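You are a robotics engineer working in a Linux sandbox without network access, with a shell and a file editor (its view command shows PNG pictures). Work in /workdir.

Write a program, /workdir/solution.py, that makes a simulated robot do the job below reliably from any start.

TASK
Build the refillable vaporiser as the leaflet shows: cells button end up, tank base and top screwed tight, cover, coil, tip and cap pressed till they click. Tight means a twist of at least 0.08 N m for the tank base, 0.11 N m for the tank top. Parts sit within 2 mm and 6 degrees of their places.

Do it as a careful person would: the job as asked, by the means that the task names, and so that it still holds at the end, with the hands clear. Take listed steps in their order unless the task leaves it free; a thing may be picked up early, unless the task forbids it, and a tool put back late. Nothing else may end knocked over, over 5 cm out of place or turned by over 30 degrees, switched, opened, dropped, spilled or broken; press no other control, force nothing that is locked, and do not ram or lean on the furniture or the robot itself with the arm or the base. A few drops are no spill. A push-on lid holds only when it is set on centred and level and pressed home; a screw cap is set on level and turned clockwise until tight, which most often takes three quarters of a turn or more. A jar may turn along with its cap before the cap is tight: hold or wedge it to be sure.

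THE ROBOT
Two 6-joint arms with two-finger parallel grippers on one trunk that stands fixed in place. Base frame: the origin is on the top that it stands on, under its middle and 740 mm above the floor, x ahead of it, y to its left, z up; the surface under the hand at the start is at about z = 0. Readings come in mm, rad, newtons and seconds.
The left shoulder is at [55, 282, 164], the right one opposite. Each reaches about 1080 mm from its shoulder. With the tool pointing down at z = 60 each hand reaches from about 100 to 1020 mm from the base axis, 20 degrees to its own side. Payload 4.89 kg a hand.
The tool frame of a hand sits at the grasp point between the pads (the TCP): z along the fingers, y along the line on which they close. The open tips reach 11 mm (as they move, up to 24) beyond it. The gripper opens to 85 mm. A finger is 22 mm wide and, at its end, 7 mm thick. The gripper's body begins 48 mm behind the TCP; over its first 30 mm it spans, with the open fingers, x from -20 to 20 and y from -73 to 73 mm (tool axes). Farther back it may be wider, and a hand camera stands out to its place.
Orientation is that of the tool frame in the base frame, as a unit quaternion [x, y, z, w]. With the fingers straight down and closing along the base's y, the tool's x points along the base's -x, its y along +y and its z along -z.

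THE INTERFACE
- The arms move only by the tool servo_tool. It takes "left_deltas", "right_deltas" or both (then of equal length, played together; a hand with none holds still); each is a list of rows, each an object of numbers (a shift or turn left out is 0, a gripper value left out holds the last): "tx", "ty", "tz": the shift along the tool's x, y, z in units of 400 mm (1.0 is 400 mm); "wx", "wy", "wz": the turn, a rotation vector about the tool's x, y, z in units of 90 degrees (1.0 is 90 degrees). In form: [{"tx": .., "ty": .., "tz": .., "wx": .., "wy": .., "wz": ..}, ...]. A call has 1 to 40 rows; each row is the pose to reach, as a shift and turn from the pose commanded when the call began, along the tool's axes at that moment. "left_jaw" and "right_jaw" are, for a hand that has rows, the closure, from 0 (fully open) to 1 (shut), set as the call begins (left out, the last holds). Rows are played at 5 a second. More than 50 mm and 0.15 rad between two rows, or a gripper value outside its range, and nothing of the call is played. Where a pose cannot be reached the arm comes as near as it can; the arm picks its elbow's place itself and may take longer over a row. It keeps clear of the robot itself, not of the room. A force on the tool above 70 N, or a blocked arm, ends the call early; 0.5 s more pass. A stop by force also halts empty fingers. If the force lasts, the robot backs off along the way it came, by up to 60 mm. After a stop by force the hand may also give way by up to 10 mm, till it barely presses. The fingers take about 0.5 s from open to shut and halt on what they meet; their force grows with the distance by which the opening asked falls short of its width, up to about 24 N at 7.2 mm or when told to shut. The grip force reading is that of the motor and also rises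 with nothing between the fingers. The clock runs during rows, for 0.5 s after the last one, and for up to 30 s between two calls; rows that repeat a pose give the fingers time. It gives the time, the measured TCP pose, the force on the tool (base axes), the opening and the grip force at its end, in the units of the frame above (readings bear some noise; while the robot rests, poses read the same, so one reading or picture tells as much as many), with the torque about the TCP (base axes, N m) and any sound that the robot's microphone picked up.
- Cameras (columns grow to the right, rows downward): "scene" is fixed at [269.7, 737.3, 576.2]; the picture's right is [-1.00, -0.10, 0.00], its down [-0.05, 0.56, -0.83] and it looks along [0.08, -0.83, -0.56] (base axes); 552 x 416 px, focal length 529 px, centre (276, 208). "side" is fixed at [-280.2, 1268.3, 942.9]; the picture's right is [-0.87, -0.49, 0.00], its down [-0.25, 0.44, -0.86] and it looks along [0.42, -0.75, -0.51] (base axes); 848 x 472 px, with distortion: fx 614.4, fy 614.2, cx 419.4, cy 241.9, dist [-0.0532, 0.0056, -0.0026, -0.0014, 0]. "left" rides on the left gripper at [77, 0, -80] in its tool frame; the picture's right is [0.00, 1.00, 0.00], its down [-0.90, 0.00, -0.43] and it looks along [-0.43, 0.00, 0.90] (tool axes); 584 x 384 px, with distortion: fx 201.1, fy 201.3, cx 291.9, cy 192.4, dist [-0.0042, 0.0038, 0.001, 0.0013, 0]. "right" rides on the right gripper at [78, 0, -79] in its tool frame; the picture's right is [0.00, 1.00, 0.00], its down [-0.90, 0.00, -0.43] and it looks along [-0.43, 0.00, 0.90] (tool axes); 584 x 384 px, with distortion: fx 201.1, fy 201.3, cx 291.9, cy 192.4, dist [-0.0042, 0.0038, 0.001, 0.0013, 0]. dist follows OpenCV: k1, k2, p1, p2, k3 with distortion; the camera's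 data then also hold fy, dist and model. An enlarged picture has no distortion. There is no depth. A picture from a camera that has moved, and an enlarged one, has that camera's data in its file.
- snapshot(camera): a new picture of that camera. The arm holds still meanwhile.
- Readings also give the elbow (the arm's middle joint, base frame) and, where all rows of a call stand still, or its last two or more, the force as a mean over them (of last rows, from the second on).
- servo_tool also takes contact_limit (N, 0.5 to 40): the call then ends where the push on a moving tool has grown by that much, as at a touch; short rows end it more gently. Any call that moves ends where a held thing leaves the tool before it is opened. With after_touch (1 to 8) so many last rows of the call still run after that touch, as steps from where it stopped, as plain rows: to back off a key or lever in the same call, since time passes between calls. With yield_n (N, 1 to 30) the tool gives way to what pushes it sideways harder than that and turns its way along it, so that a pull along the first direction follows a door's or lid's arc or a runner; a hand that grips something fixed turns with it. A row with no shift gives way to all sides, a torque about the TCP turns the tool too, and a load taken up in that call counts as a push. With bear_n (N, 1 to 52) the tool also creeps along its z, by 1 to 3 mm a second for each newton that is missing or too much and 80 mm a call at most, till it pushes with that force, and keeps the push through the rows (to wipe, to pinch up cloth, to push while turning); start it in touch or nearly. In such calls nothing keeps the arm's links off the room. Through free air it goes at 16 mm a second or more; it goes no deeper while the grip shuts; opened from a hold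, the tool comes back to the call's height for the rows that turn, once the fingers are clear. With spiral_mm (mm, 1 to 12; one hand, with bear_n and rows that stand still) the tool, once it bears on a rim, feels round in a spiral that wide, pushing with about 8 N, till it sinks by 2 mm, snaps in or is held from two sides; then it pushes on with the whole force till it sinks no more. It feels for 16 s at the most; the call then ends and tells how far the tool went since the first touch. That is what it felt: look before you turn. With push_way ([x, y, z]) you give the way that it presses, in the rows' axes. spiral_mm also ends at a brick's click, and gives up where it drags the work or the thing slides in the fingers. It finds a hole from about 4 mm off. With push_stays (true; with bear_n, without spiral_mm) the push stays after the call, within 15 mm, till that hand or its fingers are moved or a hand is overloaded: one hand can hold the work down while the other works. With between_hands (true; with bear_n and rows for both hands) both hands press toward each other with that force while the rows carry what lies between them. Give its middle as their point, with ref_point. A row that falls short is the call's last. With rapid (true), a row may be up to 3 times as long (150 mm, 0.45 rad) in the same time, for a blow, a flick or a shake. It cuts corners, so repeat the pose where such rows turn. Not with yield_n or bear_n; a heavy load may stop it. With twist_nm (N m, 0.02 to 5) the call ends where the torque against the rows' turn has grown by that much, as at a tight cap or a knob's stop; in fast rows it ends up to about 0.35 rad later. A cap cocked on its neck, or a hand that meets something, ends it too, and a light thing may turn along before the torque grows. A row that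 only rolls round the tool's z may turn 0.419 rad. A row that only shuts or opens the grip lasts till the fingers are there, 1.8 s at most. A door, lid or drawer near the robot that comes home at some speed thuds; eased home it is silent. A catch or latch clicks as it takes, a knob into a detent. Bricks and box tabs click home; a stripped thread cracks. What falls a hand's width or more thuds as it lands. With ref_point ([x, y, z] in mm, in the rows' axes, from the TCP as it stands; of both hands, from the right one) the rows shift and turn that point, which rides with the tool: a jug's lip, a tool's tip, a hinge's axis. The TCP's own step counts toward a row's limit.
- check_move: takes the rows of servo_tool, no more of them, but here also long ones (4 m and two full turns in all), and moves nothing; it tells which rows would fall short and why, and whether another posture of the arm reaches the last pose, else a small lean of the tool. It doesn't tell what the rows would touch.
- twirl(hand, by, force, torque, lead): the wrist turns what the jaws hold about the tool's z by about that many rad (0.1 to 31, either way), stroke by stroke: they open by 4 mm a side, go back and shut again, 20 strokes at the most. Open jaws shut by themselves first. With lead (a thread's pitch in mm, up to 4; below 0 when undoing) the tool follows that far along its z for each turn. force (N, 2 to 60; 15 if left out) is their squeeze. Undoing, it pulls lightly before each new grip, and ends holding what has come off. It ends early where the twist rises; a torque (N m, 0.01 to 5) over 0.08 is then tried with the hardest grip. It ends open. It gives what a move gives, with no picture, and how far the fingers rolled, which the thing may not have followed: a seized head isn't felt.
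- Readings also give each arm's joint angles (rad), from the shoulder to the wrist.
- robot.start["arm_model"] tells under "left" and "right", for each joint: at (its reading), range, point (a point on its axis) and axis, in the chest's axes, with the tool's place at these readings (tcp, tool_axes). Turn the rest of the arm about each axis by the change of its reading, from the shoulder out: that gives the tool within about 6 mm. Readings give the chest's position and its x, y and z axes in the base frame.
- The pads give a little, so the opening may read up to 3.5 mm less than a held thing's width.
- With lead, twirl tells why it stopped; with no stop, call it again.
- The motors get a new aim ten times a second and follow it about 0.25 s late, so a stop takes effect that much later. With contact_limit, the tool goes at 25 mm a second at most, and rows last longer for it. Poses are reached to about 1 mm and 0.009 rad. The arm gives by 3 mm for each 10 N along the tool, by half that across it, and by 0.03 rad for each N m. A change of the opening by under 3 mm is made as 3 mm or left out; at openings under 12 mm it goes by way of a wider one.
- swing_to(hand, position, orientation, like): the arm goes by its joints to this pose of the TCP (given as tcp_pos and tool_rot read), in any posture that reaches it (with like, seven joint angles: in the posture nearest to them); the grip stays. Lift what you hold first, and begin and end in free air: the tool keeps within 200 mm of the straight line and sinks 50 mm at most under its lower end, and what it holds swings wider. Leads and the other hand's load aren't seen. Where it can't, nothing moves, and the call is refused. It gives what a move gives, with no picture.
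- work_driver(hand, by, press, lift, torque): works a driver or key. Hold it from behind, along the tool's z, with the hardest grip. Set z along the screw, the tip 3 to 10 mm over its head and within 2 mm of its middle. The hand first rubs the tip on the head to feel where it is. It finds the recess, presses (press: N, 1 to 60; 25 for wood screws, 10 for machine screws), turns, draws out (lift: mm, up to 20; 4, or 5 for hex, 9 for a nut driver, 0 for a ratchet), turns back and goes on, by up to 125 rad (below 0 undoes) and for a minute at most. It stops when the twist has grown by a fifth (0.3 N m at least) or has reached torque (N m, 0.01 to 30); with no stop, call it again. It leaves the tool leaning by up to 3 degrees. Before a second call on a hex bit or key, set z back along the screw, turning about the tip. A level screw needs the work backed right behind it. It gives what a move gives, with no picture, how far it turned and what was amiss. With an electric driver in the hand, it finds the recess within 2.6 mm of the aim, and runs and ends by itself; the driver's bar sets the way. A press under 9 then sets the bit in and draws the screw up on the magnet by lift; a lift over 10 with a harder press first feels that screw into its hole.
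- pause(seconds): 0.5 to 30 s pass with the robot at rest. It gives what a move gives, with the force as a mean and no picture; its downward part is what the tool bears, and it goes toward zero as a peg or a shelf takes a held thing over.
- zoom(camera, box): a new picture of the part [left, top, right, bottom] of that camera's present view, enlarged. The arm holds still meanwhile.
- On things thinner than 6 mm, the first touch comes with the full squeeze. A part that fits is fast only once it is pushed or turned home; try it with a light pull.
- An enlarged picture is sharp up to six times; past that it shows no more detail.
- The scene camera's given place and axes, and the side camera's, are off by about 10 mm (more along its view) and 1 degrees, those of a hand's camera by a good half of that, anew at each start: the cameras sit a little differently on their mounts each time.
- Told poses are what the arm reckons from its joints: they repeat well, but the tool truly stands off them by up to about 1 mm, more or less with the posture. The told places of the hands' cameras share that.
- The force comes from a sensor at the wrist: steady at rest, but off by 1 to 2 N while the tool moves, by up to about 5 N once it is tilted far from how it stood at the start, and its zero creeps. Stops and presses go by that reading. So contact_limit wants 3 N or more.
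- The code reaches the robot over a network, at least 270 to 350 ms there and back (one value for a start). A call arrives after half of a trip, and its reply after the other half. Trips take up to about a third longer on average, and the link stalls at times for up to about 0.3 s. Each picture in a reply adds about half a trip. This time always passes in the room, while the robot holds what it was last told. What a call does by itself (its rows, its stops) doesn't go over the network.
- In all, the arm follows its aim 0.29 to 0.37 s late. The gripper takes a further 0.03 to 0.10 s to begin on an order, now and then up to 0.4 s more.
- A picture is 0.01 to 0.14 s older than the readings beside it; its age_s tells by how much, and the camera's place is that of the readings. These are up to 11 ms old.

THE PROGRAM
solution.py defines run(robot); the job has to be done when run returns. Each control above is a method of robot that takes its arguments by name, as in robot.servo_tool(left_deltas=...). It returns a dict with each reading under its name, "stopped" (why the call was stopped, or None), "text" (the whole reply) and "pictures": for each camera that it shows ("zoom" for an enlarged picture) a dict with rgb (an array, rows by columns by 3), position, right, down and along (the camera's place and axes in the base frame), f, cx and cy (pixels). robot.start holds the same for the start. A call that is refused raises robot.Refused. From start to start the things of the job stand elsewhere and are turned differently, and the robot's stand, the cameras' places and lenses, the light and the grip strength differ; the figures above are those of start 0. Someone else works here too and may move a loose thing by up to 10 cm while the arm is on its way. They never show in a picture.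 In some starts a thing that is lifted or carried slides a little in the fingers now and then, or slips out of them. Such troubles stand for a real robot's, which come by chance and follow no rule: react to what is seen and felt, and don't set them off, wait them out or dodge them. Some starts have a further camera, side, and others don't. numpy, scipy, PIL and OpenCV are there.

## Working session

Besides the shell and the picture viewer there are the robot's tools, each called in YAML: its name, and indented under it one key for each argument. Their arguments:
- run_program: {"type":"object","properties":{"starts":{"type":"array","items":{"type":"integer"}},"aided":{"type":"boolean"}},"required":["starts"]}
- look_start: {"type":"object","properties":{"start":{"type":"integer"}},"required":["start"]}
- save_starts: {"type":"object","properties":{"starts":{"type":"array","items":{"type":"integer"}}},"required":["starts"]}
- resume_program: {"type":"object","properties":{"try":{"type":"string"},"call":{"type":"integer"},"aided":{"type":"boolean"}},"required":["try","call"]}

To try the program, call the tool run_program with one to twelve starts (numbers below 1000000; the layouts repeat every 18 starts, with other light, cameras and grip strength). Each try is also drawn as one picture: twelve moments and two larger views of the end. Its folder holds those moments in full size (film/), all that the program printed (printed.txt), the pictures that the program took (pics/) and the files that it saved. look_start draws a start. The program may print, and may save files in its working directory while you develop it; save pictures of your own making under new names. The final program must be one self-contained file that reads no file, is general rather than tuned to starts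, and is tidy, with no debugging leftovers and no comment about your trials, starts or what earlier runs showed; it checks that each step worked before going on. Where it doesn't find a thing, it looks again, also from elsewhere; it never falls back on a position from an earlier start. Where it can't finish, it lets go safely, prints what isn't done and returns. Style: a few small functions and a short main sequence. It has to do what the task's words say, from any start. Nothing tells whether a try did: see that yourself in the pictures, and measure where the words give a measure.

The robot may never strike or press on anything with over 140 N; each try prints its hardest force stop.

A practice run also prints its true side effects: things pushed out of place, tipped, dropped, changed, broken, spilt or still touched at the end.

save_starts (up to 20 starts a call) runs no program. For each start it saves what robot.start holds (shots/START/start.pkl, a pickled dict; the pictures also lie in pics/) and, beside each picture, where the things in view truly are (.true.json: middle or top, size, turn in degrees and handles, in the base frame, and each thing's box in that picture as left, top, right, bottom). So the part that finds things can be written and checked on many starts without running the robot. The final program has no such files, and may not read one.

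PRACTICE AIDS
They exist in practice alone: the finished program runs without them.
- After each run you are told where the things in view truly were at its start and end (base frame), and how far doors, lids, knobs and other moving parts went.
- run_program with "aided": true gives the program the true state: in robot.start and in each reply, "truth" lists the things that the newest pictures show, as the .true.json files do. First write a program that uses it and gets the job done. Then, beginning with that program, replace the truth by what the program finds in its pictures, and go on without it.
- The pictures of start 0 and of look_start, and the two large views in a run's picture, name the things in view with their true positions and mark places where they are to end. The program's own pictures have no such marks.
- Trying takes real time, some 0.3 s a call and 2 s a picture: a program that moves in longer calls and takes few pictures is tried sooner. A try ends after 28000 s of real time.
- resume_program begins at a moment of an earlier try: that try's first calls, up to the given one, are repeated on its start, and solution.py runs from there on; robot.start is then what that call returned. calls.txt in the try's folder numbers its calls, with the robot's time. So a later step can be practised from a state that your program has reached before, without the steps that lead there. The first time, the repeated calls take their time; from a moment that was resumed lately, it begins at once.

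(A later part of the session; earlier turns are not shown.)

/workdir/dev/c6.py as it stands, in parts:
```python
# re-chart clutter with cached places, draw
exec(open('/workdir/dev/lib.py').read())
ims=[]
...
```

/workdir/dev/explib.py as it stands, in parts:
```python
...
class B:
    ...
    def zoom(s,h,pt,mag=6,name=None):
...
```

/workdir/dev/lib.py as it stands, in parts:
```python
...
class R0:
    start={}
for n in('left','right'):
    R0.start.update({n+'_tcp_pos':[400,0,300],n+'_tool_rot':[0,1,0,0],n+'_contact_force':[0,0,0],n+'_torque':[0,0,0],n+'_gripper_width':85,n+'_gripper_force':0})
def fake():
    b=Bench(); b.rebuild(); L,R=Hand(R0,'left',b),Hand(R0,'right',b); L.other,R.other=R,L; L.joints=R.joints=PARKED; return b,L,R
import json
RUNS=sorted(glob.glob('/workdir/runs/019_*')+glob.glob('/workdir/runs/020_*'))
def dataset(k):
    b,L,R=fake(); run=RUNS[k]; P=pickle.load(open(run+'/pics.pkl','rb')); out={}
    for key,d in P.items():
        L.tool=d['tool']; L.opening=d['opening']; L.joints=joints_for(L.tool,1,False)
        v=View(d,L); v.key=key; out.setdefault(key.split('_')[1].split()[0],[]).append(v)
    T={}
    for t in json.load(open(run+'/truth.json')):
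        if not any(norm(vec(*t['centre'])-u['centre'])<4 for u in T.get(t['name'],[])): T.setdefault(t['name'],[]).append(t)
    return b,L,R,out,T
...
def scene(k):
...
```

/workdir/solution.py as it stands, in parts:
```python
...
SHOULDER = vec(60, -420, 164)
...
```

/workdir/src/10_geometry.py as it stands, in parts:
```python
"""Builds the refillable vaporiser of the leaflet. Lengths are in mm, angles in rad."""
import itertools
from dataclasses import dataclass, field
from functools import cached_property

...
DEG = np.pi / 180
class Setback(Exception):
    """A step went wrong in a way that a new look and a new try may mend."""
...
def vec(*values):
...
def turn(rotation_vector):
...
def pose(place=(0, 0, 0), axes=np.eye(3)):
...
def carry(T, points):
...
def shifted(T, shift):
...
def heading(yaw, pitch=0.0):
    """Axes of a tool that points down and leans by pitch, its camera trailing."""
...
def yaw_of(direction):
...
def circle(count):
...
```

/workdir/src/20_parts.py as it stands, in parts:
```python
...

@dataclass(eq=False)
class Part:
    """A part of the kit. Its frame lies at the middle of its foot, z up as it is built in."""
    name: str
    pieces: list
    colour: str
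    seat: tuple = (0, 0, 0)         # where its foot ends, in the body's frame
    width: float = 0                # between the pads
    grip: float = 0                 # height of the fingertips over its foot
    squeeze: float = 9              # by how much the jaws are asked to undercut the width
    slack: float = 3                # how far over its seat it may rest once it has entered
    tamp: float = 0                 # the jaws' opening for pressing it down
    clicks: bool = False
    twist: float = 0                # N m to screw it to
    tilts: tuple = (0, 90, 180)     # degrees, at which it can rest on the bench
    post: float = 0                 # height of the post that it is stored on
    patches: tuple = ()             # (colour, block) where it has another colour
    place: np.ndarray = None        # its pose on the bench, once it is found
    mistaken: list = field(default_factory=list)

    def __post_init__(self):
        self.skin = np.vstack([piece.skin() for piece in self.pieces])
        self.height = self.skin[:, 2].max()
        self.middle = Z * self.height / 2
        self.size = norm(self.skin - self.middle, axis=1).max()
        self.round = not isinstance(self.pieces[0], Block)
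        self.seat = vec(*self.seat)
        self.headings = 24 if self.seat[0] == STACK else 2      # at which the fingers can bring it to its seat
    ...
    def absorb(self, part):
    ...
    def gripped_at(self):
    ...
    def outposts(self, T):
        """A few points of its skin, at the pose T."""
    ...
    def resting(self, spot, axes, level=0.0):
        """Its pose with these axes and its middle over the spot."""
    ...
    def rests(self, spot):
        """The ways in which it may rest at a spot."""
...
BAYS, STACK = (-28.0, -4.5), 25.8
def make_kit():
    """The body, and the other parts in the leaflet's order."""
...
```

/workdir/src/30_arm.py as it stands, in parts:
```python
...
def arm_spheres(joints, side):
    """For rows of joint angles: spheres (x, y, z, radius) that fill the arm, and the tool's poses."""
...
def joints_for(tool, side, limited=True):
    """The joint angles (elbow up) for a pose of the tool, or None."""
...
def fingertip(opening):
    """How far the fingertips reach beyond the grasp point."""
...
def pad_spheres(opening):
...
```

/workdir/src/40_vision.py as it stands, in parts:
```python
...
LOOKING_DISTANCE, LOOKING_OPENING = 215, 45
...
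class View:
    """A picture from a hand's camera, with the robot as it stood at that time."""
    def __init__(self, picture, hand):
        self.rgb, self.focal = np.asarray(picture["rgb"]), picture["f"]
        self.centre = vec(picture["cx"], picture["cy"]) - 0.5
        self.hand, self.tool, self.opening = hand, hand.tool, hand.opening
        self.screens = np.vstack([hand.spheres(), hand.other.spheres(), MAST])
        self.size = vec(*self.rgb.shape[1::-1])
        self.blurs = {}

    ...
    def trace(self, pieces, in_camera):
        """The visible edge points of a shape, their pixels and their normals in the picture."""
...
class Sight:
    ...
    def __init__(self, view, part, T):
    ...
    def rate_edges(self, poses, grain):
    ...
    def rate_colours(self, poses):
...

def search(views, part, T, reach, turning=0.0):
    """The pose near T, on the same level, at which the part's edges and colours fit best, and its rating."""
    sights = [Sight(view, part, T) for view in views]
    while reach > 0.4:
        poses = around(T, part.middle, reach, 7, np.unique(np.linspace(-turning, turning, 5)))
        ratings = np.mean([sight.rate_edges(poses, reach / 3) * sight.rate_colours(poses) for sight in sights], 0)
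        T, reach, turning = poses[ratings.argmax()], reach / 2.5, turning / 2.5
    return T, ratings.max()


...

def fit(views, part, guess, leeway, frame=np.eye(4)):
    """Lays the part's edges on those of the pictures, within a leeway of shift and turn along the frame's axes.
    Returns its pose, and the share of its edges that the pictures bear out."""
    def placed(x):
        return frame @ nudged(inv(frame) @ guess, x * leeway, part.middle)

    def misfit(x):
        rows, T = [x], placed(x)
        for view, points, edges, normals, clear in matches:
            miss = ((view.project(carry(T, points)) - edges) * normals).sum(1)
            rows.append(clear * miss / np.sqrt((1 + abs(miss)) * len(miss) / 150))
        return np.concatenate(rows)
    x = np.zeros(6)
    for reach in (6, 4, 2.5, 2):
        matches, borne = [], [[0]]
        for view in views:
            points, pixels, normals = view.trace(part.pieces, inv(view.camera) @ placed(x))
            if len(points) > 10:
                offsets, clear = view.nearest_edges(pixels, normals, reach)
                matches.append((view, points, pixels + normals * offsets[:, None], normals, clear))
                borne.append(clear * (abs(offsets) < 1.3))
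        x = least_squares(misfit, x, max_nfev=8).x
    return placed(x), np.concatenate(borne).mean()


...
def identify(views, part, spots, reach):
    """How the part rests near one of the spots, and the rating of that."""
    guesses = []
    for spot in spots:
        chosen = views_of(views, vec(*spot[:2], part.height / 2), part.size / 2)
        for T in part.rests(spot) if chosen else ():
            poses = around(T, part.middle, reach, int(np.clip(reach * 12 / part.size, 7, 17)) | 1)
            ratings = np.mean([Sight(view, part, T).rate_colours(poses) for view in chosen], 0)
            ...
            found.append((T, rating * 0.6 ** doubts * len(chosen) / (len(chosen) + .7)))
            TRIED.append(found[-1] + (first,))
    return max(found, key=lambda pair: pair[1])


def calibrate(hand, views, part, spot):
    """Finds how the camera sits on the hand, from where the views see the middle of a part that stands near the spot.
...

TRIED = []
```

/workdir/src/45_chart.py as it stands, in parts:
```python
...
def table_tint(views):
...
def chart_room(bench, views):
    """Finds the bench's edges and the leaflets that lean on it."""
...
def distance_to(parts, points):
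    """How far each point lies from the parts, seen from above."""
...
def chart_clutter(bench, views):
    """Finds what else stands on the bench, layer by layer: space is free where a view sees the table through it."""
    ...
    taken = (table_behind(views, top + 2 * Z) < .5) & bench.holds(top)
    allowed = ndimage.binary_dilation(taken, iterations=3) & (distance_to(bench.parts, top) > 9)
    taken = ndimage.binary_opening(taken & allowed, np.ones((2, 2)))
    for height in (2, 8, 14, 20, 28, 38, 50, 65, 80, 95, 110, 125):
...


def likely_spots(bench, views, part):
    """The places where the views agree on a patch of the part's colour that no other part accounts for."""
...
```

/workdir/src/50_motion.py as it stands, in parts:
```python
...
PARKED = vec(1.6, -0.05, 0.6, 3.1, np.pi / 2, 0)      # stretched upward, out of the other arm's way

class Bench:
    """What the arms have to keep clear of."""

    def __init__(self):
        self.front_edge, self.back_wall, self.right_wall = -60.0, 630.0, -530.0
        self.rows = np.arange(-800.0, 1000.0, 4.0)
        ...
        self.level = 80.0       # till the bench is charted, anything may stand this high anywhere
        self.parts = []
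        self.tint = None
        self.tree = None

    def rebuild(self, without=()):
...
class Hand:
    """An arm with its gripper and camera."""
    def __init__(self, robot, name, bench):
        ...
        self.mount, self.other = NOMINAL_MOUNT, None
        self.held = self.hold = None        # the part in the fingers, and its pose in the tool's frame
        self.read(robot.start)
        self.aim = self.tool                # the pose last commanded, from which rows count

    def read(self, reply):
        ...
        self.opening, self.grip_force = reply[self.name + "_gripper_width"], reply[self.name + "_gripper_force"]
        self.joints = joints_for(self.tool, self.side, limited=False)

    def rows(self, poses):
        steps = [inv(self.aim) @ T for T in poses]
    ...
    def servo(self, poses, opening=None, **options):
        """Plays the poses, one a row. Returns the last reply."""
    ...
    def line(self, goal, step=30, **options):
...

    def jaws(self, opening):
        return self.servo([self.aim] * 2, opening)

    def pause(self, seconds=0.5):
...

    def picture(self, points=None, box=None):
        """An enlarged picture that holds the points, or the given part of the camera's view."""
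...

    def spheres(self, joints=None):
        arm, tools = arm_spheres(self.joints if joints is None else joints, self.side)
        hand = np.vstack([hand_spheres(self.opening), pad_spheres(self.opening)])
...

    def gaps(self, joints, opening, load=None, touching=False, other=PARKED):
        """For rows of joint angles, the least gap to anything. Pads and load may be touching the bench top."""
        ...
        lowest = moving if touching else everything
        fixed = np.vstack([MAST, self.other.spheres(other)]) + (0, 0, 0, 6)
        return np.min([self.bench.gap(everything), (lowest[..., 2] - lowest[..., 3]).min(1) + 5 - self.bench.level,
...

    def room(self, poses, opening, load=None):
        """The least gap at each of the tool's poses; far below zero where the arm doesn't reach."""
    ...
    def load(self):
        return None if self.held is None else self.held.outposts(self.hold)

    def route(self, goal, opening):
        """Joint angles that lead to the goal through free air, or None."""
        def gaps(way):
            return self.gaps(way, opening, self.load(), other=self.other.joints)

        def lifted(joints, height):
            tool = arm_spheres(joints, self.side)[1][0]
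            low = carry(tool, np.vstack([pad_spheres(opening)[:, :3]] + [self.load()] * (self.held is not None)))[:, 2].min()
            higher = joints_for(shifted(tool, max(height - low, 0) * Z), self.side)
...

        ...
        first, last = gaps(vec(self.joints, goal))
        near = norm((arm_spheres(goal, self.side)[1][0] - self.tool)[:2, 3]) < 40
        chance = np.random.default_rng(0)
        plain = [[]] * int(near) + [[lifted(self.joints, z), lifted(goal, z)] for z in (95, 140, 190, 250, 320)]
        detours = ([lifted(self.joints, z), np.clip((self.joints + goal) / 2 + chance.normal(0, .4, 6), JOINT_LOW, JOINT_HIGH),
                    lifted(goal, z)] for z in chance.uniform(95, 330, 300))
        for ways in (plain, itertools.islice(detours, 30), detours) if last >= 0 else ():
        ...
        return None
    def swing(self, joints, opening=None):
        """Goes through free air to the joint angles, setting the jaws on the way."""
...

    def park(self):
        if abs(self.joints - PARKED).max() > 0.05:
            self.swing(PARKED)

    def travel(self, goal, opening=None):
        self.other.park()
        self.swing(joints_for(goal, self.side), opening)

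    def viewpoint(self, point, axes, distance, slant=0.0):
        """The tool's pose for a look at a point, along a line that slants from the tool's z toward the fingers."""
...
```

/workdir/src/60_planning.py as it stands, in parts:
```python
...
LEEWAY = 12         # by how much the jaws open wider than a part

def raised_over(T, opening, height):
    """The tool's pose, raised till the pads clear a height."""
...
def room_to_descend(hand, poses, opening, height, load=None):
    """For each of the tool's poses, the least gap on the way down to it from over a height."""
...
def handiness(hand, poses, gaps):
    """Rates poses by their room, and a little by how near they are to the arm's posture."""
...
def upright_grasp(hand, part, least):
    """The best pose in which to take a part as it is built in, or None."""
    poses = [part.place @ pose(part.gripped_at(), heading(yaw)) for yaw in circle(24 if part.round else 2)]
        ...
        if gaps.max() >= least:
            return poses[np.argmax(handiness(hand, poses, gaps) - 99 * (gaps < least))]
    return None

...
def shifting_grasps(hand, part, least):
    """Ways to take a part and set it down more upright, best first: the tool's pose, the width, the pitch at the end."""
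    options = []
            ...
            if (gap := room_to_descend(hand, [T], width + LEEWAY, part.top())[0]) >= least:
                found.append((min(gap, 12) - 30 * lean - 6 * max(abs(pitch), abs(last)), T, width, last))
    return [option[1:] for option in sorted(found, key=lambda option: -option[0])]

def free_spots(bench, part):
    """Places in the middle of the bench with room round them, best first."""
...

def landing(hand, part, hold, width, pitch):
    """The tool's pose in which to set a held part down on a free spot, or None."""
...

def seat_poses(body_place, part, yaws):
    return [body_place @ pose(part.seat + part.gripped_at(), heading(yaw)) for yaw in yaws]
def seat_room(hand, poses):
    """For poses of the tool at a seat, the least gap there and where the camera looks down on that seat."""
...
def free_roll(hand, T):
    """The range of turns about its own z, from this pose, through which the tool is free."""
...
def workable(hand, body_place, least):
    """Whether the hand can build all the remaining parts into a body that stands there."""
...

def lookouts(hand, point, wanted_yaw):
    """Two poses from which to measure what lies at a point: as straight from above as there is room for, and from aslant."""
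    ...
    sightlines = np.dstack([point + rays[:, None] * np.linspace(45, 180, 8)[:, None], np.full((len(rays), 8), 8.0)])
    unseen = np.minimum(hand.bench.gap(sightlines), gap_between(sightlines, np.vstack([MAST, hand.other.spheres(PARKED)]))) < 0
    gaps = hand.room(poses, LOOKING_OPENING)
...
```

View /workdir/pics/m.png

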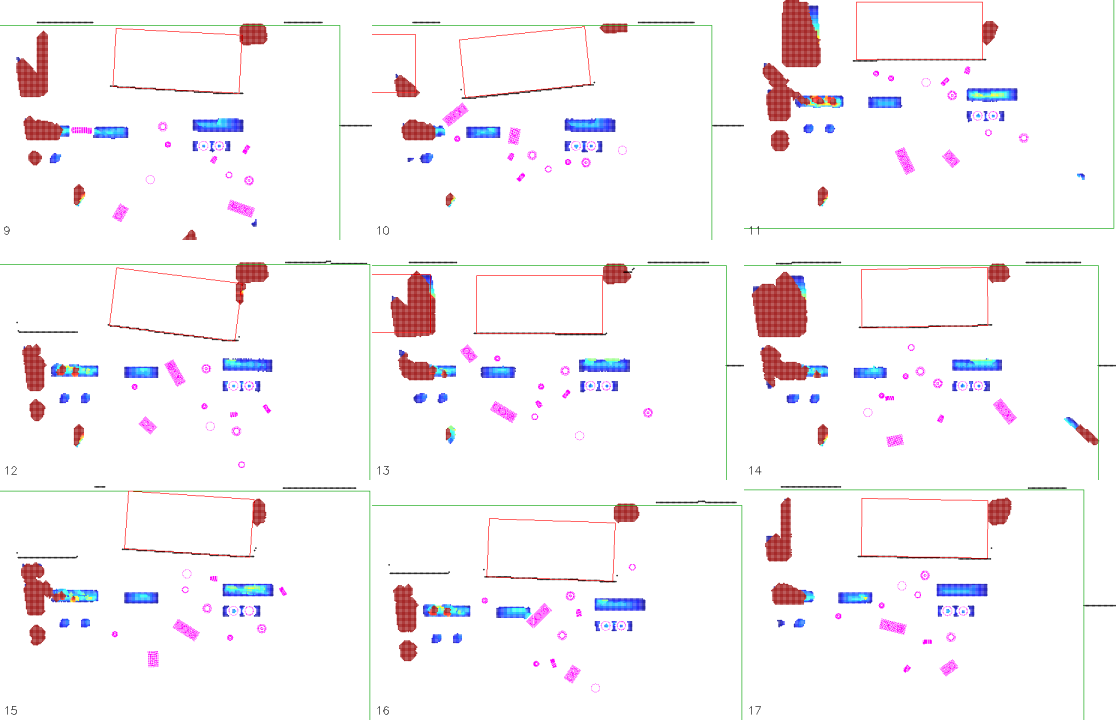

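```bash
cd /workdir; python - <<'E'
s=open('/workdir/src/45_chart.py').read()
s=s.replace('''    allowed = ndimage.binary_dilation(taken, iterations=3) & (distance_to(bench.parts, top) > 9)
''','''    from_robot = np.min([norm(top - foot * (1, 1, 0), axis=2) for foot in (0 * X, SHOULDER, SHOULDER * (1, -1, 1))], 0)
    allowed = ndimage.binary_dilation(taken, iterations=3) & (distance_to(bench.parts, top) > 9) & (from_robot > 115)
''')
open('/workdir/src/45_chart.py','w').write(s)

s=open('/workdir/src/40_vision.py').read()
s=s.replace('''def search(views, part, T, reach, turning=0.0):''','''def search(views, part, T, reach, turning=0.0, by_colour=True):''')
s=s.replace('''        ratings = np.mean([sight.rate_edges(poses, reach / 3) * sight.rate_colours(poses) for sight in sights], 0)
''','''        ratings = np.mean([sight.rate_edges(poses, reach / 3) * (sight.rate_colours(poses) if by_colour else 1)
                           for sight in sights], 0)
''')
s=s.replace('''def fit(views, part, guess, leeway, frame=np.eye(4)):
    """Lays the part's edges on those of the pictures, within a leeway of shift and turn along the frame's axes.
''','''def fit(views, part, guess, leeway, frame=np.eye(4), lowest=-1):
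    """Lays the part's edges, from a height upward, on those of the pictures, within a leeway along the frame's axes.
''')
s=s.replace('''            points, pixels, normals = view.trace(part.pieces, inv(view.camera) @ placed(x))
            if len(points) > 10:
''','''            traced = view.trace(part.pieces, inv(view.camera) @ placed(x))
            points, pixels, normals = (rows[traced[0][:, 2] > lowest] for rows in traced)
            if len(points) > 10:
''')
open('/workdir/src/40_vision.py','w').write(s)

s=open('/workdir/src/50_motion.py').read()
s=s.replace('''        self.held = self.hold = None        # the part in the fingers, and its pose in the tool's frame
''','''        self.grasp = None                   # how it holds a part, while it does
        self.clicked = False
        self.lens = robot.start["pictures"][name]
''')
s=s.replace('''        self.joints = joints_for(self.tool, self.side, limited=False)
''','''        self.joints = joints_for(self.tool, self.side, limited=False)
        self.clicked |= bool(re.search("heard.*(snap|click)", reply["text"]))
''')
s=s.replace('''    def jaws(self, opening):''','''    def rise(self, height):
        self.line(shifted(self.tool, height * Z), 15)

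    def relax(self):
        self.line(self.tool)

    def roll(self, angle, step, **options):
        """Turns about the tool's own z; clockwise from above where the angle is positive."""
        count = int(abs(angle) / step) + 1
        turns = [angle * min(k / count, 1) for k in range(1, count + 3)]
        return self.servo([self.aim @ pose(axes=turn(by * Z)) for by in turns], **options)

    def jaws(self, opening):''')
a=s.index('    def picture('); b=s.index('    def spheres(')
s=s[:a]+'''    def zoom(self, corner, share):
        """An enlarged picture of a share of the camera's view, from a corner given in shares too."""
        box = np.r_[corner, corner + share] * np.tile(np.shape(self.lens["rgb"])[1::-1], 2)
        return View(self.robot.zoom(camera=self.name, box=box.tolist())["pictures"]["zoom"], self)

    def picture(self, points, margin):
        """An enlarged picture that holds the points, with a margin."""
        seen = carry(inv(self.tool @ self.mount), points)
        pixels = np.vstack([self.lens["f"] * (seen[:, :2] + side * margin) / np.maximum(seen[:, 2:], 1) for side in (-1, 1)])
        shares = (pixels + (self.lens["cx"], self.lens["cy"])) / np.shape(self.lens["rgb"])[1::-1]
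        share = np.clip(np.ptp(shares, axis=0).max(), 1 / 6, 1)
        return self.zoom(np.clip((shares.min(0) + shares.max(0) - share) / 2, 0, 1 - share), share)

'''+s[b:]
s=s.replace("return None if self.held is None else self.held.outposts(self.hold)","return np.zeros((0, 3)) if self.grasp is None else self.grasp.part.outposts(self.grasp.hold)")
s=s.replace("np.vstack([pad_spheres(opening)[:, :3]] + [self.load()] * (self.held is not None))","np.vstack([pad_spheres(opening)[:, :3], self.load()])")
s=s.replace('''        near = norm((arm_spheres(goal, self.side)[1][0] - self.tool)[:2, 3]) < 40
''','''        near = norm((arm_spheres(goal, self.side)[1][0] - self.tool)[:2, 3]) < 115
        headroom = max(95, self.bench.parts[0].height + 15)
''')
s=s.replace("for z in (95, 140, 190, 250, 320)]","for z in headroom + vec(0, 40, 90, 160)]")
s=s.replace("chance.uniform(95, 330, 300)","chance.uniform(headroom, 330, 300)")
s=s.replace('''    def park(self):
        if abs(self.joints - PARKED).max() > 0.05:
            self.swing(PARKED)

    def travel(self, goal, opening=None):
        self.other.park()
''','''    def travel(self, goal, opening=None):
''')
s=s.replace('''    def __init__(self):
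        self.front_edge''','''    def __init__(self, parts):
        self.front_edge''').replace("        self.parts = []\n","        self.parts = parts      # the body, and the parts that are still loose\n")
s=s.replace("touching=False, other=PARKED)","touching=False)").replace("self.other.spheres(other)","self.other.spheres()").replace("self.load(), other=self.other.joints)","self.load())")
s=s.replace('''    def spheres(self, joints=None):
        arm, tools = arm_spheres(self.joints if joints is None else joints, self.side)''','''    def spheres(self):
        arm, tools = arm_spheres(self.joints, self.side)''')
open('/workdir/src/50_motion.py','w').write(s)

s=open('/workdir/src/10_geometry.py').read()
s=s.replace("import itertools\n","import itertools\nimport re\n")
open('/workdir/src/10_geometry.py','w').write(s)

s=open('/workdir/src/60_planning.py').read()
s=s.replace("hand.other.spheres(PARKED)","hand.other.spheres()")
s=s.replace('''def raised_over(''','''@dataclass
class Grasp:
    """A way to take a part."""
    part: Part
    tool: np.ndarray            # the tool's pose where it takes the part
    width: float
    pitch: float = 0            # of the tool, where it sets the part down
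    for_building: bool = False
    hold: np.ndarray = None     # the part's pose in the tool's frame
    bias: np.ndarray = None     # from the hold as the camera makes it out to the true one

    def __post_init__(self):
        self.hold = inv(self.tool) @ self.part.place
        self.opening = self.width + LEEWAY


def raised_over(''',1)
s=s.replace('''            return poses[np.argmax(handiness(hand, poses, gaps) - 99 * (gaps < least))]
''','''            best = poses[np.argmax(handiness(hand, poses, gaps) - 99 * (gaps < least))]
            return Grasp(part, best, part.width, for_building=True)
''').replace('"""The best pose in which to take a part as it is built in, or None."""','"""The best way to take a part as it is built in, or None."""')
s=s.replace('''"""Ways to take a part and set it down more upright, best first: the tool's pose, the width, the pitch at the end."""''','''"""Ways to take a part and set it down as upright as can be, best first."""''')
s=s.replace("max(abs(pitch), abs(last)), T, width, last))","max(abs(pitch), abs(last)), Grasp(part, T, width, last)))")
s=s.replace("return [option[1:] for option in sorted(found, key=lambda option: -option[0])]","return [grasp for _, grasp in sorted(found, key=lambda pair: -pair[0])]")
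a=s.index('def landing('); b=s.index('def seat_poses')
s=s[:a]+'''def landing(hand, grasp):
    """The tool's pose in which to set a part down on a free spot, or None."""
    part, hold = grasp.part, grasp.hold
    for least, spot in itertools.product((14, 5), free_spots(hand.bench, part)):
        poses = [part.resting(spot, heading(yaw, grasp.pitch) @ hold[:3, :3]) @ inv(hold) for yaw in circle(16)]
        gaps = room_to_descend(hand, poses, grasp.opening, 2 * part.size, part.outposts(hold))
        for k in np.argsort(-handiness(hand, poses, gaps)):
            if gaps[k] >= least and (part is not hand.bench.parts[0] or workable(hand, poses[k] @ hold, least)):
                return poses[k]
    return None


def choose_grasp(hand, part):
    """The way to take a part: for building it in if there is room, else for shifting it first."""
    hand.bench.rebuild([part])
    for least in (4, 1, -3):
        if part is not hand.bench.parts[0] and (grasp := upright_grasp(hand, part, least)):
            return grasp
        for grasp in shifting_grasps(hand, part, least)[:6]:
            if landing(hand, grasp) is not None:
                return grasp
    part.place = None
    raise Setback(f"there is no way to take the {part.name}")


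'''+s[b:]
s=s.replace('''def lookouts(''','''def seat_pose(hand, body, part):
    """The tool's best pose for bringing a part to its seat; for a screw, at the start of a long free turn."""
    hand.bench.rebuild([body, part])
    poses = seat_poses(body.place, part, circle(part.headings))
    gaps = seat_room(hand, poses)
    merit = handiness(hand, poses, gaps)
    for k in np.flatnonzero((gaps > 6) & (part.twist > 0)):
        merit[k] += 8 * min(free_roll(hand, poses[k])[1], 4)
    return poses[merit.argmax()]


def lookouts(''')
open('/workdir/src/60_planning.py','w').write(s)

s=open('/workdir/src/20_parts.py').read()
s=s.replace('''    mistaken: list = field(default_factory=list)
''','''    laid: bool = False              # whether it lies on its seat
    mistaken: list = field(default_factory=list)        # places where it seemed to be and wasn't
''')
open('/workdir/src/20_parts.py','w').write(s)
E
cat > src/70_looking.py <<'E'
# ------------------------------------------------------------- looking about

STATIONS = [(330, 370, -60, -10), (400, 240, -90, 0), (260, 150, -90, -20), (200, -10, 0, -20), (350, -210, 50, -20),
            (400, -220, -175, 0), (310, -70, -175, -20)]        # x, y, yaw and pitch of the tool over the bench
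SEARCH_ORDER = ("body", "first cell", "second cell", "seal ring", "air ring", "dust cap", "coil", "drip tip", "cover",
                "tank top", "tank base", "tube")                # the most striking first


def survey(hand):
    """Pictures of the whole bench, each time from a little elsewhere."""
    chance, views = np.random.default_rng(hand.bench.surveys), []
    for x, y, yaw, pitch in STATIONS + chance.uniform(-1, 1, (len(STATIONS), 4)) * (35, 35, 25, 0) * (hand.bench.surveys > 0):
        try:
            hand.travel(pose((x, y, 250), heading(yaw * DEG, pitch * DEG)), 85)
        except Setback:
            continue
        views += [hand.zoom(vec(*corner), .5) for corner in itertools.product((0, .5), repeat=2)]
    hand.bench.surveys += 1
    if len(views) < 12:
        raise Setback("too little of the bench can be seen")
    return views


def tune_camera(hand, views, ring):
    """Calibrates the hand's camera on a ring, which it looks at from all round."""
    hand.bench.tint = table_tint(views)
    chart_room(hand.bench, views)
    spots = likely_spots(hand.bench, views, ring)[:4]
    if not len(spots):
        raise Setback(f"the {ring.name} is not to be seen")
    spot = max(spots, key=lambda spot: sum(identify([view], ring, [spot], 20)[1] for view in views))
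    spot, chosen, close = carry(calibrate(hand, views, ring, spot)[0], ring.middle), [], []
    for pitch, slant, distance in ((0, 0, LOOKING_DISTANCE), (0, .5, LOOKING_DISTANCE), (0, 0, 320), (.35, .45, 230)):
        poses = [hand.viewpoint(spot, heading(yaw, pitch), distance, slant) for yaw in circle(18)]
        free = [T for T, gap in zip(poses, hand.room(poses, 85)) if gap > 15]
        chosen += free[len(chosen) // 3::len(free) // 3 + 1][:3]
    for T in sorted(chosen, key=lambda T: joints_for(T, hand.side)[5]):
        hand.travel(T)
        close.append(hand.picture(spot[None], 50))
    if calibrate(hand, views + close, ring, spot)[1] < 7:
        raise Setback("the pictures don't agree on how the camera sits")
    hand.tuned = True
    return close


def find_parts(hand):
    """Looks the whole bench over for the body and the loose parts, and charts everything else."""
    bench = hand.bench
    loose = sorted((part for part in bench.parts if not part.laid), key=lambda part: SEARCH_ORDER.index(part.name))
    bench.level = max(80, bench.parts[0].height + 10)
    views = survey(hand)
    close = [] if hand.tuned else tune_camera(hand, views, next(part for part in loose if part.colour == "orange"))
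    chart_room(bench, views)
    for part in bench.parts:
        part.place = None
    for part in loose:
        T, rating = identify(views, part, likely_spots(bench, views, part)[:16], 8 + part.size / 2)
        part.place = T if rating > .06 else None
    chart_clutter(bench, views + close)
    bench.level = 0


def inspect(hand, part, yaw):
    """Measures from close by where a part is and how it rests."""
    hand.bench.rebuild([part])
    point, views = carry(part.place, part.middle), []
    for T in lookouts(hand, carry(part.place, part.middle * (1 + (part.height > 70))), yaw):
        hand.travel(T, LOOKING_OPENING)
        views.append(hand.picture(point[None], part.size + 14))
    T, rating = identify(views, part, [point], 13)
    if rating < .1:
        part.place = None
        part.mistaken.append(point)
        raise Setback(f"the {part.name} is not where it was seen")
    free_turn = .1 * (not part.round or T[2, 2] ** 2 < .99)
    fitted = fit(views, part, T, vec(3, 3, 1.5, 0, 0, free_turn))[0]
    part.place = shifted(fitted, (T - fitted)[2, 3] * Z)


def sight_seat(hand, body, part):
    """Measures the body's top from over a part's seat. Returns the tool's pose at that seat."""
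    seat = seat_pose(hand, body, part)
    top = carry(body.place, vec(*part.seat[:2], body.height))
    hand.travel(hand.viewpoint(top, seat[:3, :3], LOOKING_DISTANCE))
    view = hand.picture(carry(body.place, vec((-30, 0, 70), (STACK, 0, body.height))), 25)
    T = search([view], body, body.place, 5, .06, by_colour=False)[0]
    T = fit([view], body, T, vec(3, 3, 0, 0, 0, .05), lowest=55)[0]
    T, borne = fit([view], body, T, vec(2, 2, 0, 0, 0, .002), lowest=body.height - 22)
    if borne < .2:
        body.place = None
        raise Setback("the body is not where it was")
    seat, body.place = T @ inv(body.place) @ seat, T
    return seat


def sight_hold(hand, part, hold):
    """How a part near the given pose in the tool's frame seems to sit there, and the share of its edges that say so."""
    view = hand.picture(part.outposts(hand.tool @ hold), 6)
    T, borne = fit([view], part, hand.tool @ hold, vec(1.5, 1, 2.5, 0, .06, 0), hand.tool)
    return inv(hand.tool) @ T, borne


E
cat > src/80_skills.py <<'E'
# ------------------------------------------------------------------ handling

def holding(hand, width):
    return hand.grip_force > .8 and width - 7 < hand.opening < width + 2.5


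def take(hand, grasp):
    part = grasp.part
    above = raised_over(grasp.tool, grasp.opening, part.top())
    hand.travel(above, grasp.opening)
    hand.line(grasp.tool, 6, contact_limit=5)
    hold, place, part.place = inv(hand.tool) @ part.place, part.place, None
    if norm((hold - grasp.hold)[:3, 3]) > 3:
        raise Setback(f"the fingers met something on their way to the {part.name}")
    seeming = sight_hold(hand, part, hold)[0]
    hand.jaws(grasp.width - part.squeeze)
    if not holding(hand, grasp.width):
        hand.jaws(grasp.opening)
        raise Setback(f"the fingers missed the {part.name}")
    grasp.bias = inv(seeming) @ hold
    grasp.hold = shifted(hold, (grasp.hold - hold)[1, 3] * Y)
    hand.grasp = grasp
    hand.line(above, 10)


def check_hold(hand):
    """Takes up how the part has slid in the fingers. Returns whether it still sits well enough to be built in."""
    grasp = hand.grasp
    if not holding(hand, grasp.width):
        raise Setback(f"the {grasp.part.name} has slipped out")
    seeming, borne = sight_hold(hand, grasp.part, grasp.hold @ inv(grasp.bias))
    hold = seeming @ grasp.bias
    hold = shifted(hold, (grasp.hold - hold)[1, 3] * Y)
    if norm(grasp.part.outposts(hold) - grasp.part.outposts(grasp.hold), axis=1).max() > .8:
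        grasp.hold = hold
    return True


def let_go(hand):
    hand.jaws(hand.grasp.opening)
    hand.grasp = None


def put_down(hand):
    """Sets the held part on a free spot of the bench."""
    grasp, part = hand.grasp, hand.grasp.part
    hand.bench.rebuild()
    if (goal := landing(hand, grasp)) is None:
        raise Setback(f"there is no room to set the {part.name} down")
    hand.travel(shifted(goal, 30 * Z))
    check_hold(hand)
    goal = shifted(goal, -part.outposts(goal @ grasp.hold)[:, 2].min() * Z)
    hand.line(shifted(goal, 7 * Z), 4, contact_limit=4)["stopped"] or hand.line(shifted(goal, -6 * Z), 1, contact_limit=3)
    T = hand.tool @ grasp.hold
    part.place = part.resting(carry(T, part.middle), T[:3, :3])
    let_go(hand)
    hand.line(raised_over(hand.tool, grasp.opening, part.top()), 10)


def slip_in(hand, part, goal, offsets):
    """Lowers the held part toward its seat, at one offset after the other till it enters."""
    def excess():
        return hand.tool[2, 3] - goal[2, 3]
    for offset in offsets:
        aside = goal @ pose((*offset, 0))
        hand.line(shifted(aside, (excess() + 2.5) * Z))
        hand.line(shifted(aside, -1.5 * Z), 2.5, contact_limit=4)
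        if excess() > part.slack:
            hand.servo([hand.aim] * 5, bear_n=6)
            hand.relax()
        if not holding(hand, part.width):
            return False
        if excess() < part.slack:
            return True
        hand.rise(2.5)
    return False


def lay(hand, body, part):
    """Brings the held part onto its seat."""
    ring = [(np.cos(a), np.sin(a)) for a in circle(6)]
    for offsets in (vec((0, 0), *ring) * 1.1, vec((0, 0), *ring)[:, ::-1] * 2):
        seat = sight_seat(hand, body, part)
        if not check_hold(hand):
            break
        hold = hand.grasp.hold
        axes = seat[:3, :3] @ turn(np.cross(Z, hold[:3, 2]))
        goal = pose(carry(body.place, part.seat) - axes @ hold[:3, 3], axes)
        hover = shifted(goal, (body.height - part.seat[2] + 14) * Z)
        hand.travel(hover)
        hand.clicked = False
        if slip_in(hand, part, goal, offsets):
            part.laid = True
            return
        hand.line(hover, 10)
    raise Setback(f"the {part.name} doesn't go onto its seat")


def tamp(hand, body, part):
    """Presses a part home with the fingertips, till it clicks if it is one that does."""
    home = pose(carry(body.place, part.seat + (part.height + fingertip(part.tamp)) * Z), hand.aim[:3, :3])
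    hand.line(shifted(home, (part.slack + 5) * Z), 15)
    hand.jaws(part.tamp)
    touched = hand.line(shifted(home, -4 * Z), 2, contact_limit=4)["stopped"]
    for force in ((12, 20, 30, 40, 50) if part.clicks else (7,)) * bool(touched):
        hand.servo([hand.aim] * 8, bear_n=force)
        if hand.clicked:
            break
    hand.relax()
    excess = hand.tool[2, 3] - home[2, 3]
    hand.rise(35)
    if not touched:
        part.laid = False
        raise Setback(f"the {part.name} is not on its seat")
    if excess > 2 or part.clicks and not hand.clicked:
        raise Setback(f"the {part.name} is not home")


def grip_again(hand, part):
    hand.jaws(part.width - part.squeeze)
    if not holding(hand, part.width):
        hand.jaws(part.width + LEEWAY)
        part.laid = False
        raise Setback(f"the {part.name} is not on its seat")


def tighten(hand, part):
    """Turns on in small steps, bearing down so that the body stays. Returns whether the twist was reached."""
    hand.pause()
    idle = hand.torque[2]
    grip_again(hand, part)
    for step in range(12):
        hand.roll(.07, .1, bear_n=13 + step)
        if tight := hand.torque[2] - idle > part.twist:
            break
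    hand.relax()
    hand.jaws(part.width + LEEWAY)
    return tight


def screw(hand, body, part):
    """Screws a part down, stroke by stroke, and tightens it."""
    hand.bench.rebuild([body, part])
    for _ in range(18):
        back, ahead = free_roll(hand, hand.tool)
        if hand.grasp is None:
            hand.roll(back, .4)
            ahead -= back
            grip_again(hand, part)
        firm = hand.roll(ahead, .2, bear_n=9, twist_nm=.07)["stopped"]
        hand.relax()
        hand.jaws(part.width + LEEWAY)
        if hand.grasp is not None:
            hand.line(hand.tool @ pose(hand.grasp.hold[0, 3] * X))
            hand.grasp = None
        if firm:
            back, ahead = free_roll(hand, hand.tool)
            hand.roll(min(max(ahead - 1, back), 0), .4)
            if tighten(hand, part):
                break
    else:
        raise Setback(f"the {part.name} doesn't get tight")
    excess = hand.tool[2, 3] - (part.seat + part.gripped_at())[2]
    hand.line(raised_over(hand.tool, hand.opening, part.seat[2] + part.height), 10)
    if excess > 2:
        raise Setback(f"the {part.name} binds before it is down")


def fasten(hand, body, part):
    """Makes a part fast that lies on its seat, and counts it to the body from then on."""
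    if hand.grasp is None:
        seat = sight_seat(hand, body, part)
        hand.travel(raised_over(seat, part.width + LEEWAY, part.seat[2] + part.height + part.slack), part.width + LEEWAY)
        if part.twist:
            hand.line(shifted(seat, Z), 4, contact_limit=4)
    elif not part.twist:
        let_go(hand)
    if part.twist:
        screw(hand, body, part)
    else:
        tamp(hand, body, part)
    body.absorb(part)
    hand.bench.parts.remove(part)
    body.measured = not part.twist


E
cat > src/90_main.py <<'E'
# ------------------------------------------------------------- the sequence

def fetch(hand, part):
    """Takes a part. Returns whether it is held as it is built in; if not, it has been set down in a better way."""
    inspect(hand, part, yaw_of(-choose_grasp(hand, part).tool[:3, 0]))
    grasp = choose_grasp(hand, part)
    take(hand, grasp)
    if not grasp.for_building:
        put_down(hand)
    return grasp.for_building


def advance(hand, body, part):
    """Takes the next step toward having a part built in."""
    hand.bench.rebuild([body])
    if body.place is None or part.place is None and not part.laid:
        find_parts(hand)
        body.measured = False
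    elif not body.measured:
        inspect(hand, body, yaw_of(body.place[:3, 0]))
        body.measured = True
    elif part.laid:
        fasten(hand, body, part)
    elif not workable(hand, body.place, 7):
        body.measured = fetch(hand, body)
    elif fetch(hand, part):
        lay(hand, body, part)
        fasten(hand, body, part)


def recover(hand):
    """Gets the hand empty and clear after a setback."""
    if hand.grasp is not None and (hand.grasp.part.laid or not holding(hand, hand.grasp.width)):
        let_go(hand)
    if hand.tool[2, 3] < 220 and joints_for(shifted(hand.tool, 40 * Z), hand.side) is not None:
        hand.rise(40)
    if hand.grasp is not None:
        put_down(hand)


def build_in(hand, body, part):
    """Returns whether the part is in and fast."""
    for _ in range(MOST_STEPS):
        try:
            if hand.troubled:
                recover(hand)
            hand.troubled = False
            advance(hand, body, part)
        except (Setback, hand.robot.Refused) as setback:
            print(f"Setback: {setback}")
            hand.troubled = True
        if part not in hand.bench.parts:
            return True
    return False


def make_room(hand):
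    """Lifts both hands, and stretches the other arm upward."""
    for each in (hand, hand.other):
        each.line(shifted(each.tool, max(360 - each.tool[2, 3], 0) * Z))
    if hand.other.route(PARKED, 85) is None:
        hand.swing(ASIDE)
    hand.other.swing(PARKED)


def run(robot):
    body, *parts = make_kit()
    bench = Bench([body, *parts])
    hand, other = Hand(robot, "left", bench), Hand(robot, "right", bench)
    hand.other, other.other = other, hand
    bench.rebuild()
    make_room(hand)
    for part in parts:
        if not build_in(hand, body, part):
            break
    recover(hand)
    print("Not done: " + ", ".join(part.name for part in bench.parts[1:]) if bench.parts[1:] else "The vaporiser is built.")
E
python - <<'E'
s=open('/workdir/src/50_motion.py').read()
s=s.replace("        self.tint = None\n","        self.tint = None        # of the bench top in the hand's pictures\n        self.surveys = 0\n")
s=s.replace("        self.clicked = False\n","        self.clicked = self.tuned = self.troubled = False\n")
s=s.replace("\n\n\nclass Bench","\nASIDE = vec(0, -0.35, 1.0, 0.65, np.pi / 2, 0)\nMOST_STEPS = 16\n\n\nclass Bench")
open('/workdir/src/50_motion.py','w').write(s)
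s=open('/workdir/src/20_parts.py').read()
s=s.replace("    laid: bool = False ","    measured: bool = False          # whether that pose is from a close look\n    laid: bool = False ")
open('/workdir/src/20_parts.py','w').write(s)
s=open('/workdir/src/45_chart.py').read()
open('/workdir/src/45_chart.py','w').write(s.rstrip('\n')+'\n\n\n')
s=open('/workdir/src/40_vision.py').read()
s=s.replace("            TRIED.append(found[-1] + (first,))\n","").replace("TRIED = []\n","")
open('/workdir/src/40_vision.py','w').write(s)
s=open('/workdir/dev/lib.py').read()
s=s.replace("    start={}\n","    start={'text':'','pictures':{n:dict(rgb=np.zeros((384,584,3)),f=201.1,cx=292,cy=192) for n in('left','right')}}\n").replace("b=Bench();","b=Bench(make_kit());").replace("L.joints=R.joints=PARKED","L.joints=ASIDE; R.joints=PARKED")
s=s.replace("b,L,R=fake(); run=RUNS[k];","b,L,R=fake(); R.joints=ASIDE; run=RUNS[k];")
open('/workdir/dev/lib.py','w').write(s)
E
cat > dev/p2.py <<'E'
exec(open('/workdir/dev/lib.py').read())
import time
for k in map(int,sys.argv[1:]):
    b,L,R=scene(k); t0=time.time(); out=[]; body=b.parts[0]
    st=pickle.load(open(f'/workdir/shots/{k}/start.pkl','rb')); b0=Bench(make_kit()); b0.rebuild(); R0.start=st; l,r=Hand(R0,'left',b0),Hand(R0,'right',b0); l.other,r.other=r,l
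    for h in (l,r): h.joints=joints_for(shifted(h.tool,max(360-h.tool[2,3],0)*Z),h.side,False)
    w=r.route(PARKED,85); out.append('park %s'%(None if w is None else len(w)))
    b.rebuild([body]); w=workable(L,body.place,7)
    for p in list(b.parts):
        if p is body and w: continue
        try:
            for i in range(4):
                b.rebuild([p]); lookouts(L,carry(p.place,p.middle),0); g=choose_grasp(L,p)
                if g.for_building: break
                T=landing(L,g); p.place=T@g.hold; out.append('%s %.0f>%.0f'%(p.name.split()[-1],np.degrees(np.arcsin(-g.tool[2,0])),g.pitch/DEG))
                if p is body: break
            if p is not body:
                S=seat_pose(L,body,p)
                if p.twist: out.append('roll %.1f %.1f'%free_roll(L,S))
        except Setback as e: out.append('FAIL '+str(e))
        if p is not body: body.absorb(p); b.parts.remove(p)
    print(k,round(time.time()-t0),' | '.join(out),flush=True)
E
python dev/c6.py 0 1 2 3 4 5 6 7 8 & python dev/c6.py 9 10 11 12 13 14 15 16 17; wait; python dev/p2.py 0 1 2 3 4 5 6 7 8 > /tmp/a & python dev/p2.py 9 10 11 12 13 14 15 16 17 > /tmp/b; wait; cat /tmp/a /tmp/b
```

```text
0 9 park 66 | roll -1.4 4.2 | coil -55>35 | roll -1.4 4.2 | tip 35>-55
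1 15 park 65 | roll -1.5 4.2 | coil 20>-70 | roll -1.5 4.2 | tip -0>0 | tip 20>-70
2 12 park 101 | roll -1.6 4.0 | coil 35>-55 | top 35>35 | roll -1.6 4.0 | tip 20>-70
3 11 park 65 | roll -1.5 4.1 | coil -55>35 | roll -1.5 4.1 | tip 20>-70 | cap 20>20
4 16 park 103 | cover -0>0 | roll -1.6 4.0 | coil 20>-70 | tube -20>-20 | roll -1.6 4.0 | tip 20>-70
5 10 park 66 | roll 0.0 2.6 | coil 35>-55 | top 20>20 | roll -1.5 4.2 | tip 20>-70
6 15 park 102 | body -0>0 | roll -1.6 4.1 | coil 20>-70 | roll -1.6 4.1 | tip 20>-70
7 16 park 80 | roll -1.5 4.2 | coil 20>-70 | coil 20>20 | roll -1.5 4.2 | tip 20>-70
8 12 park 66 | roll -1.6 4.1 | coil -0>0 | coil -0>0 | coil -0>0 | coil -0>0 | tube 20>20 | roll -1.6 4.1 | tip 20>-70
9 13 park 107 | cell 20>20 | cell 20>20 | cell 20>20 | cell 20>20 | cover 20>20 | cover 20>20 | cover 20>20 | cover 20>20 | roll -1.5 4.1 | coil 35>-55 | roll -1.5 4.1 | tip -0>0 | tip 35>-55
10 12 park 67 | roll -1.3 4.3 | coil -0>0 | coil -0>0 | coil -0>0 | coil -0>0 | roll -1.6 4.1 | tip -0>0 | tip 20>-70
11 15 park 88 | base 35>-55 | base 35>-55 | roll -1.7 4.0 | coil 0>0 | coil 20>-70 | roll -1.7 4.0 | tip 20>-70
12 15 park 76 | roll -1.6 4.1 | coil 20>-70 | roll -1.6 4.1 | tip 35>-55 | cap -20>-20
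13 13 park 65 | roll -1.5 4.2 | coil -0>0 | coil -0>0 | coil -0>0 | coil -0>0 | tube 20>20 | roll -1.5 4.2 | tip 0>0 | tip 20>-70
14 13 park 104 | body -0>0 | roll -0.6 4.3 | coil 35>-55 | roll -1.2 4.0 | tip -0>0 | tip 35>-55
15 11 park 68 | roll -1.6 4.0 | coil 35>-55 | roll -1.6 4.0 | tip 0>0 | tip 20>-70
16 15 park 77 | cover 20>20 | cover -20>-20 | cover 20>20 | cover 20>20 | roll -1.6 4.1 | coil -40>-40 | coil 0>0 | coil -55>35 | tube -20>-20 | roll -1.6 4.1 | tip 35>-55 | cap 20>20
17 15 park 65 | roll -1.5 4.1 | coil 35>-55 | coil -20>-20 | coil 20>20 | coil -20>-20 | roll -1.5 4.1 | tip -70>20
```

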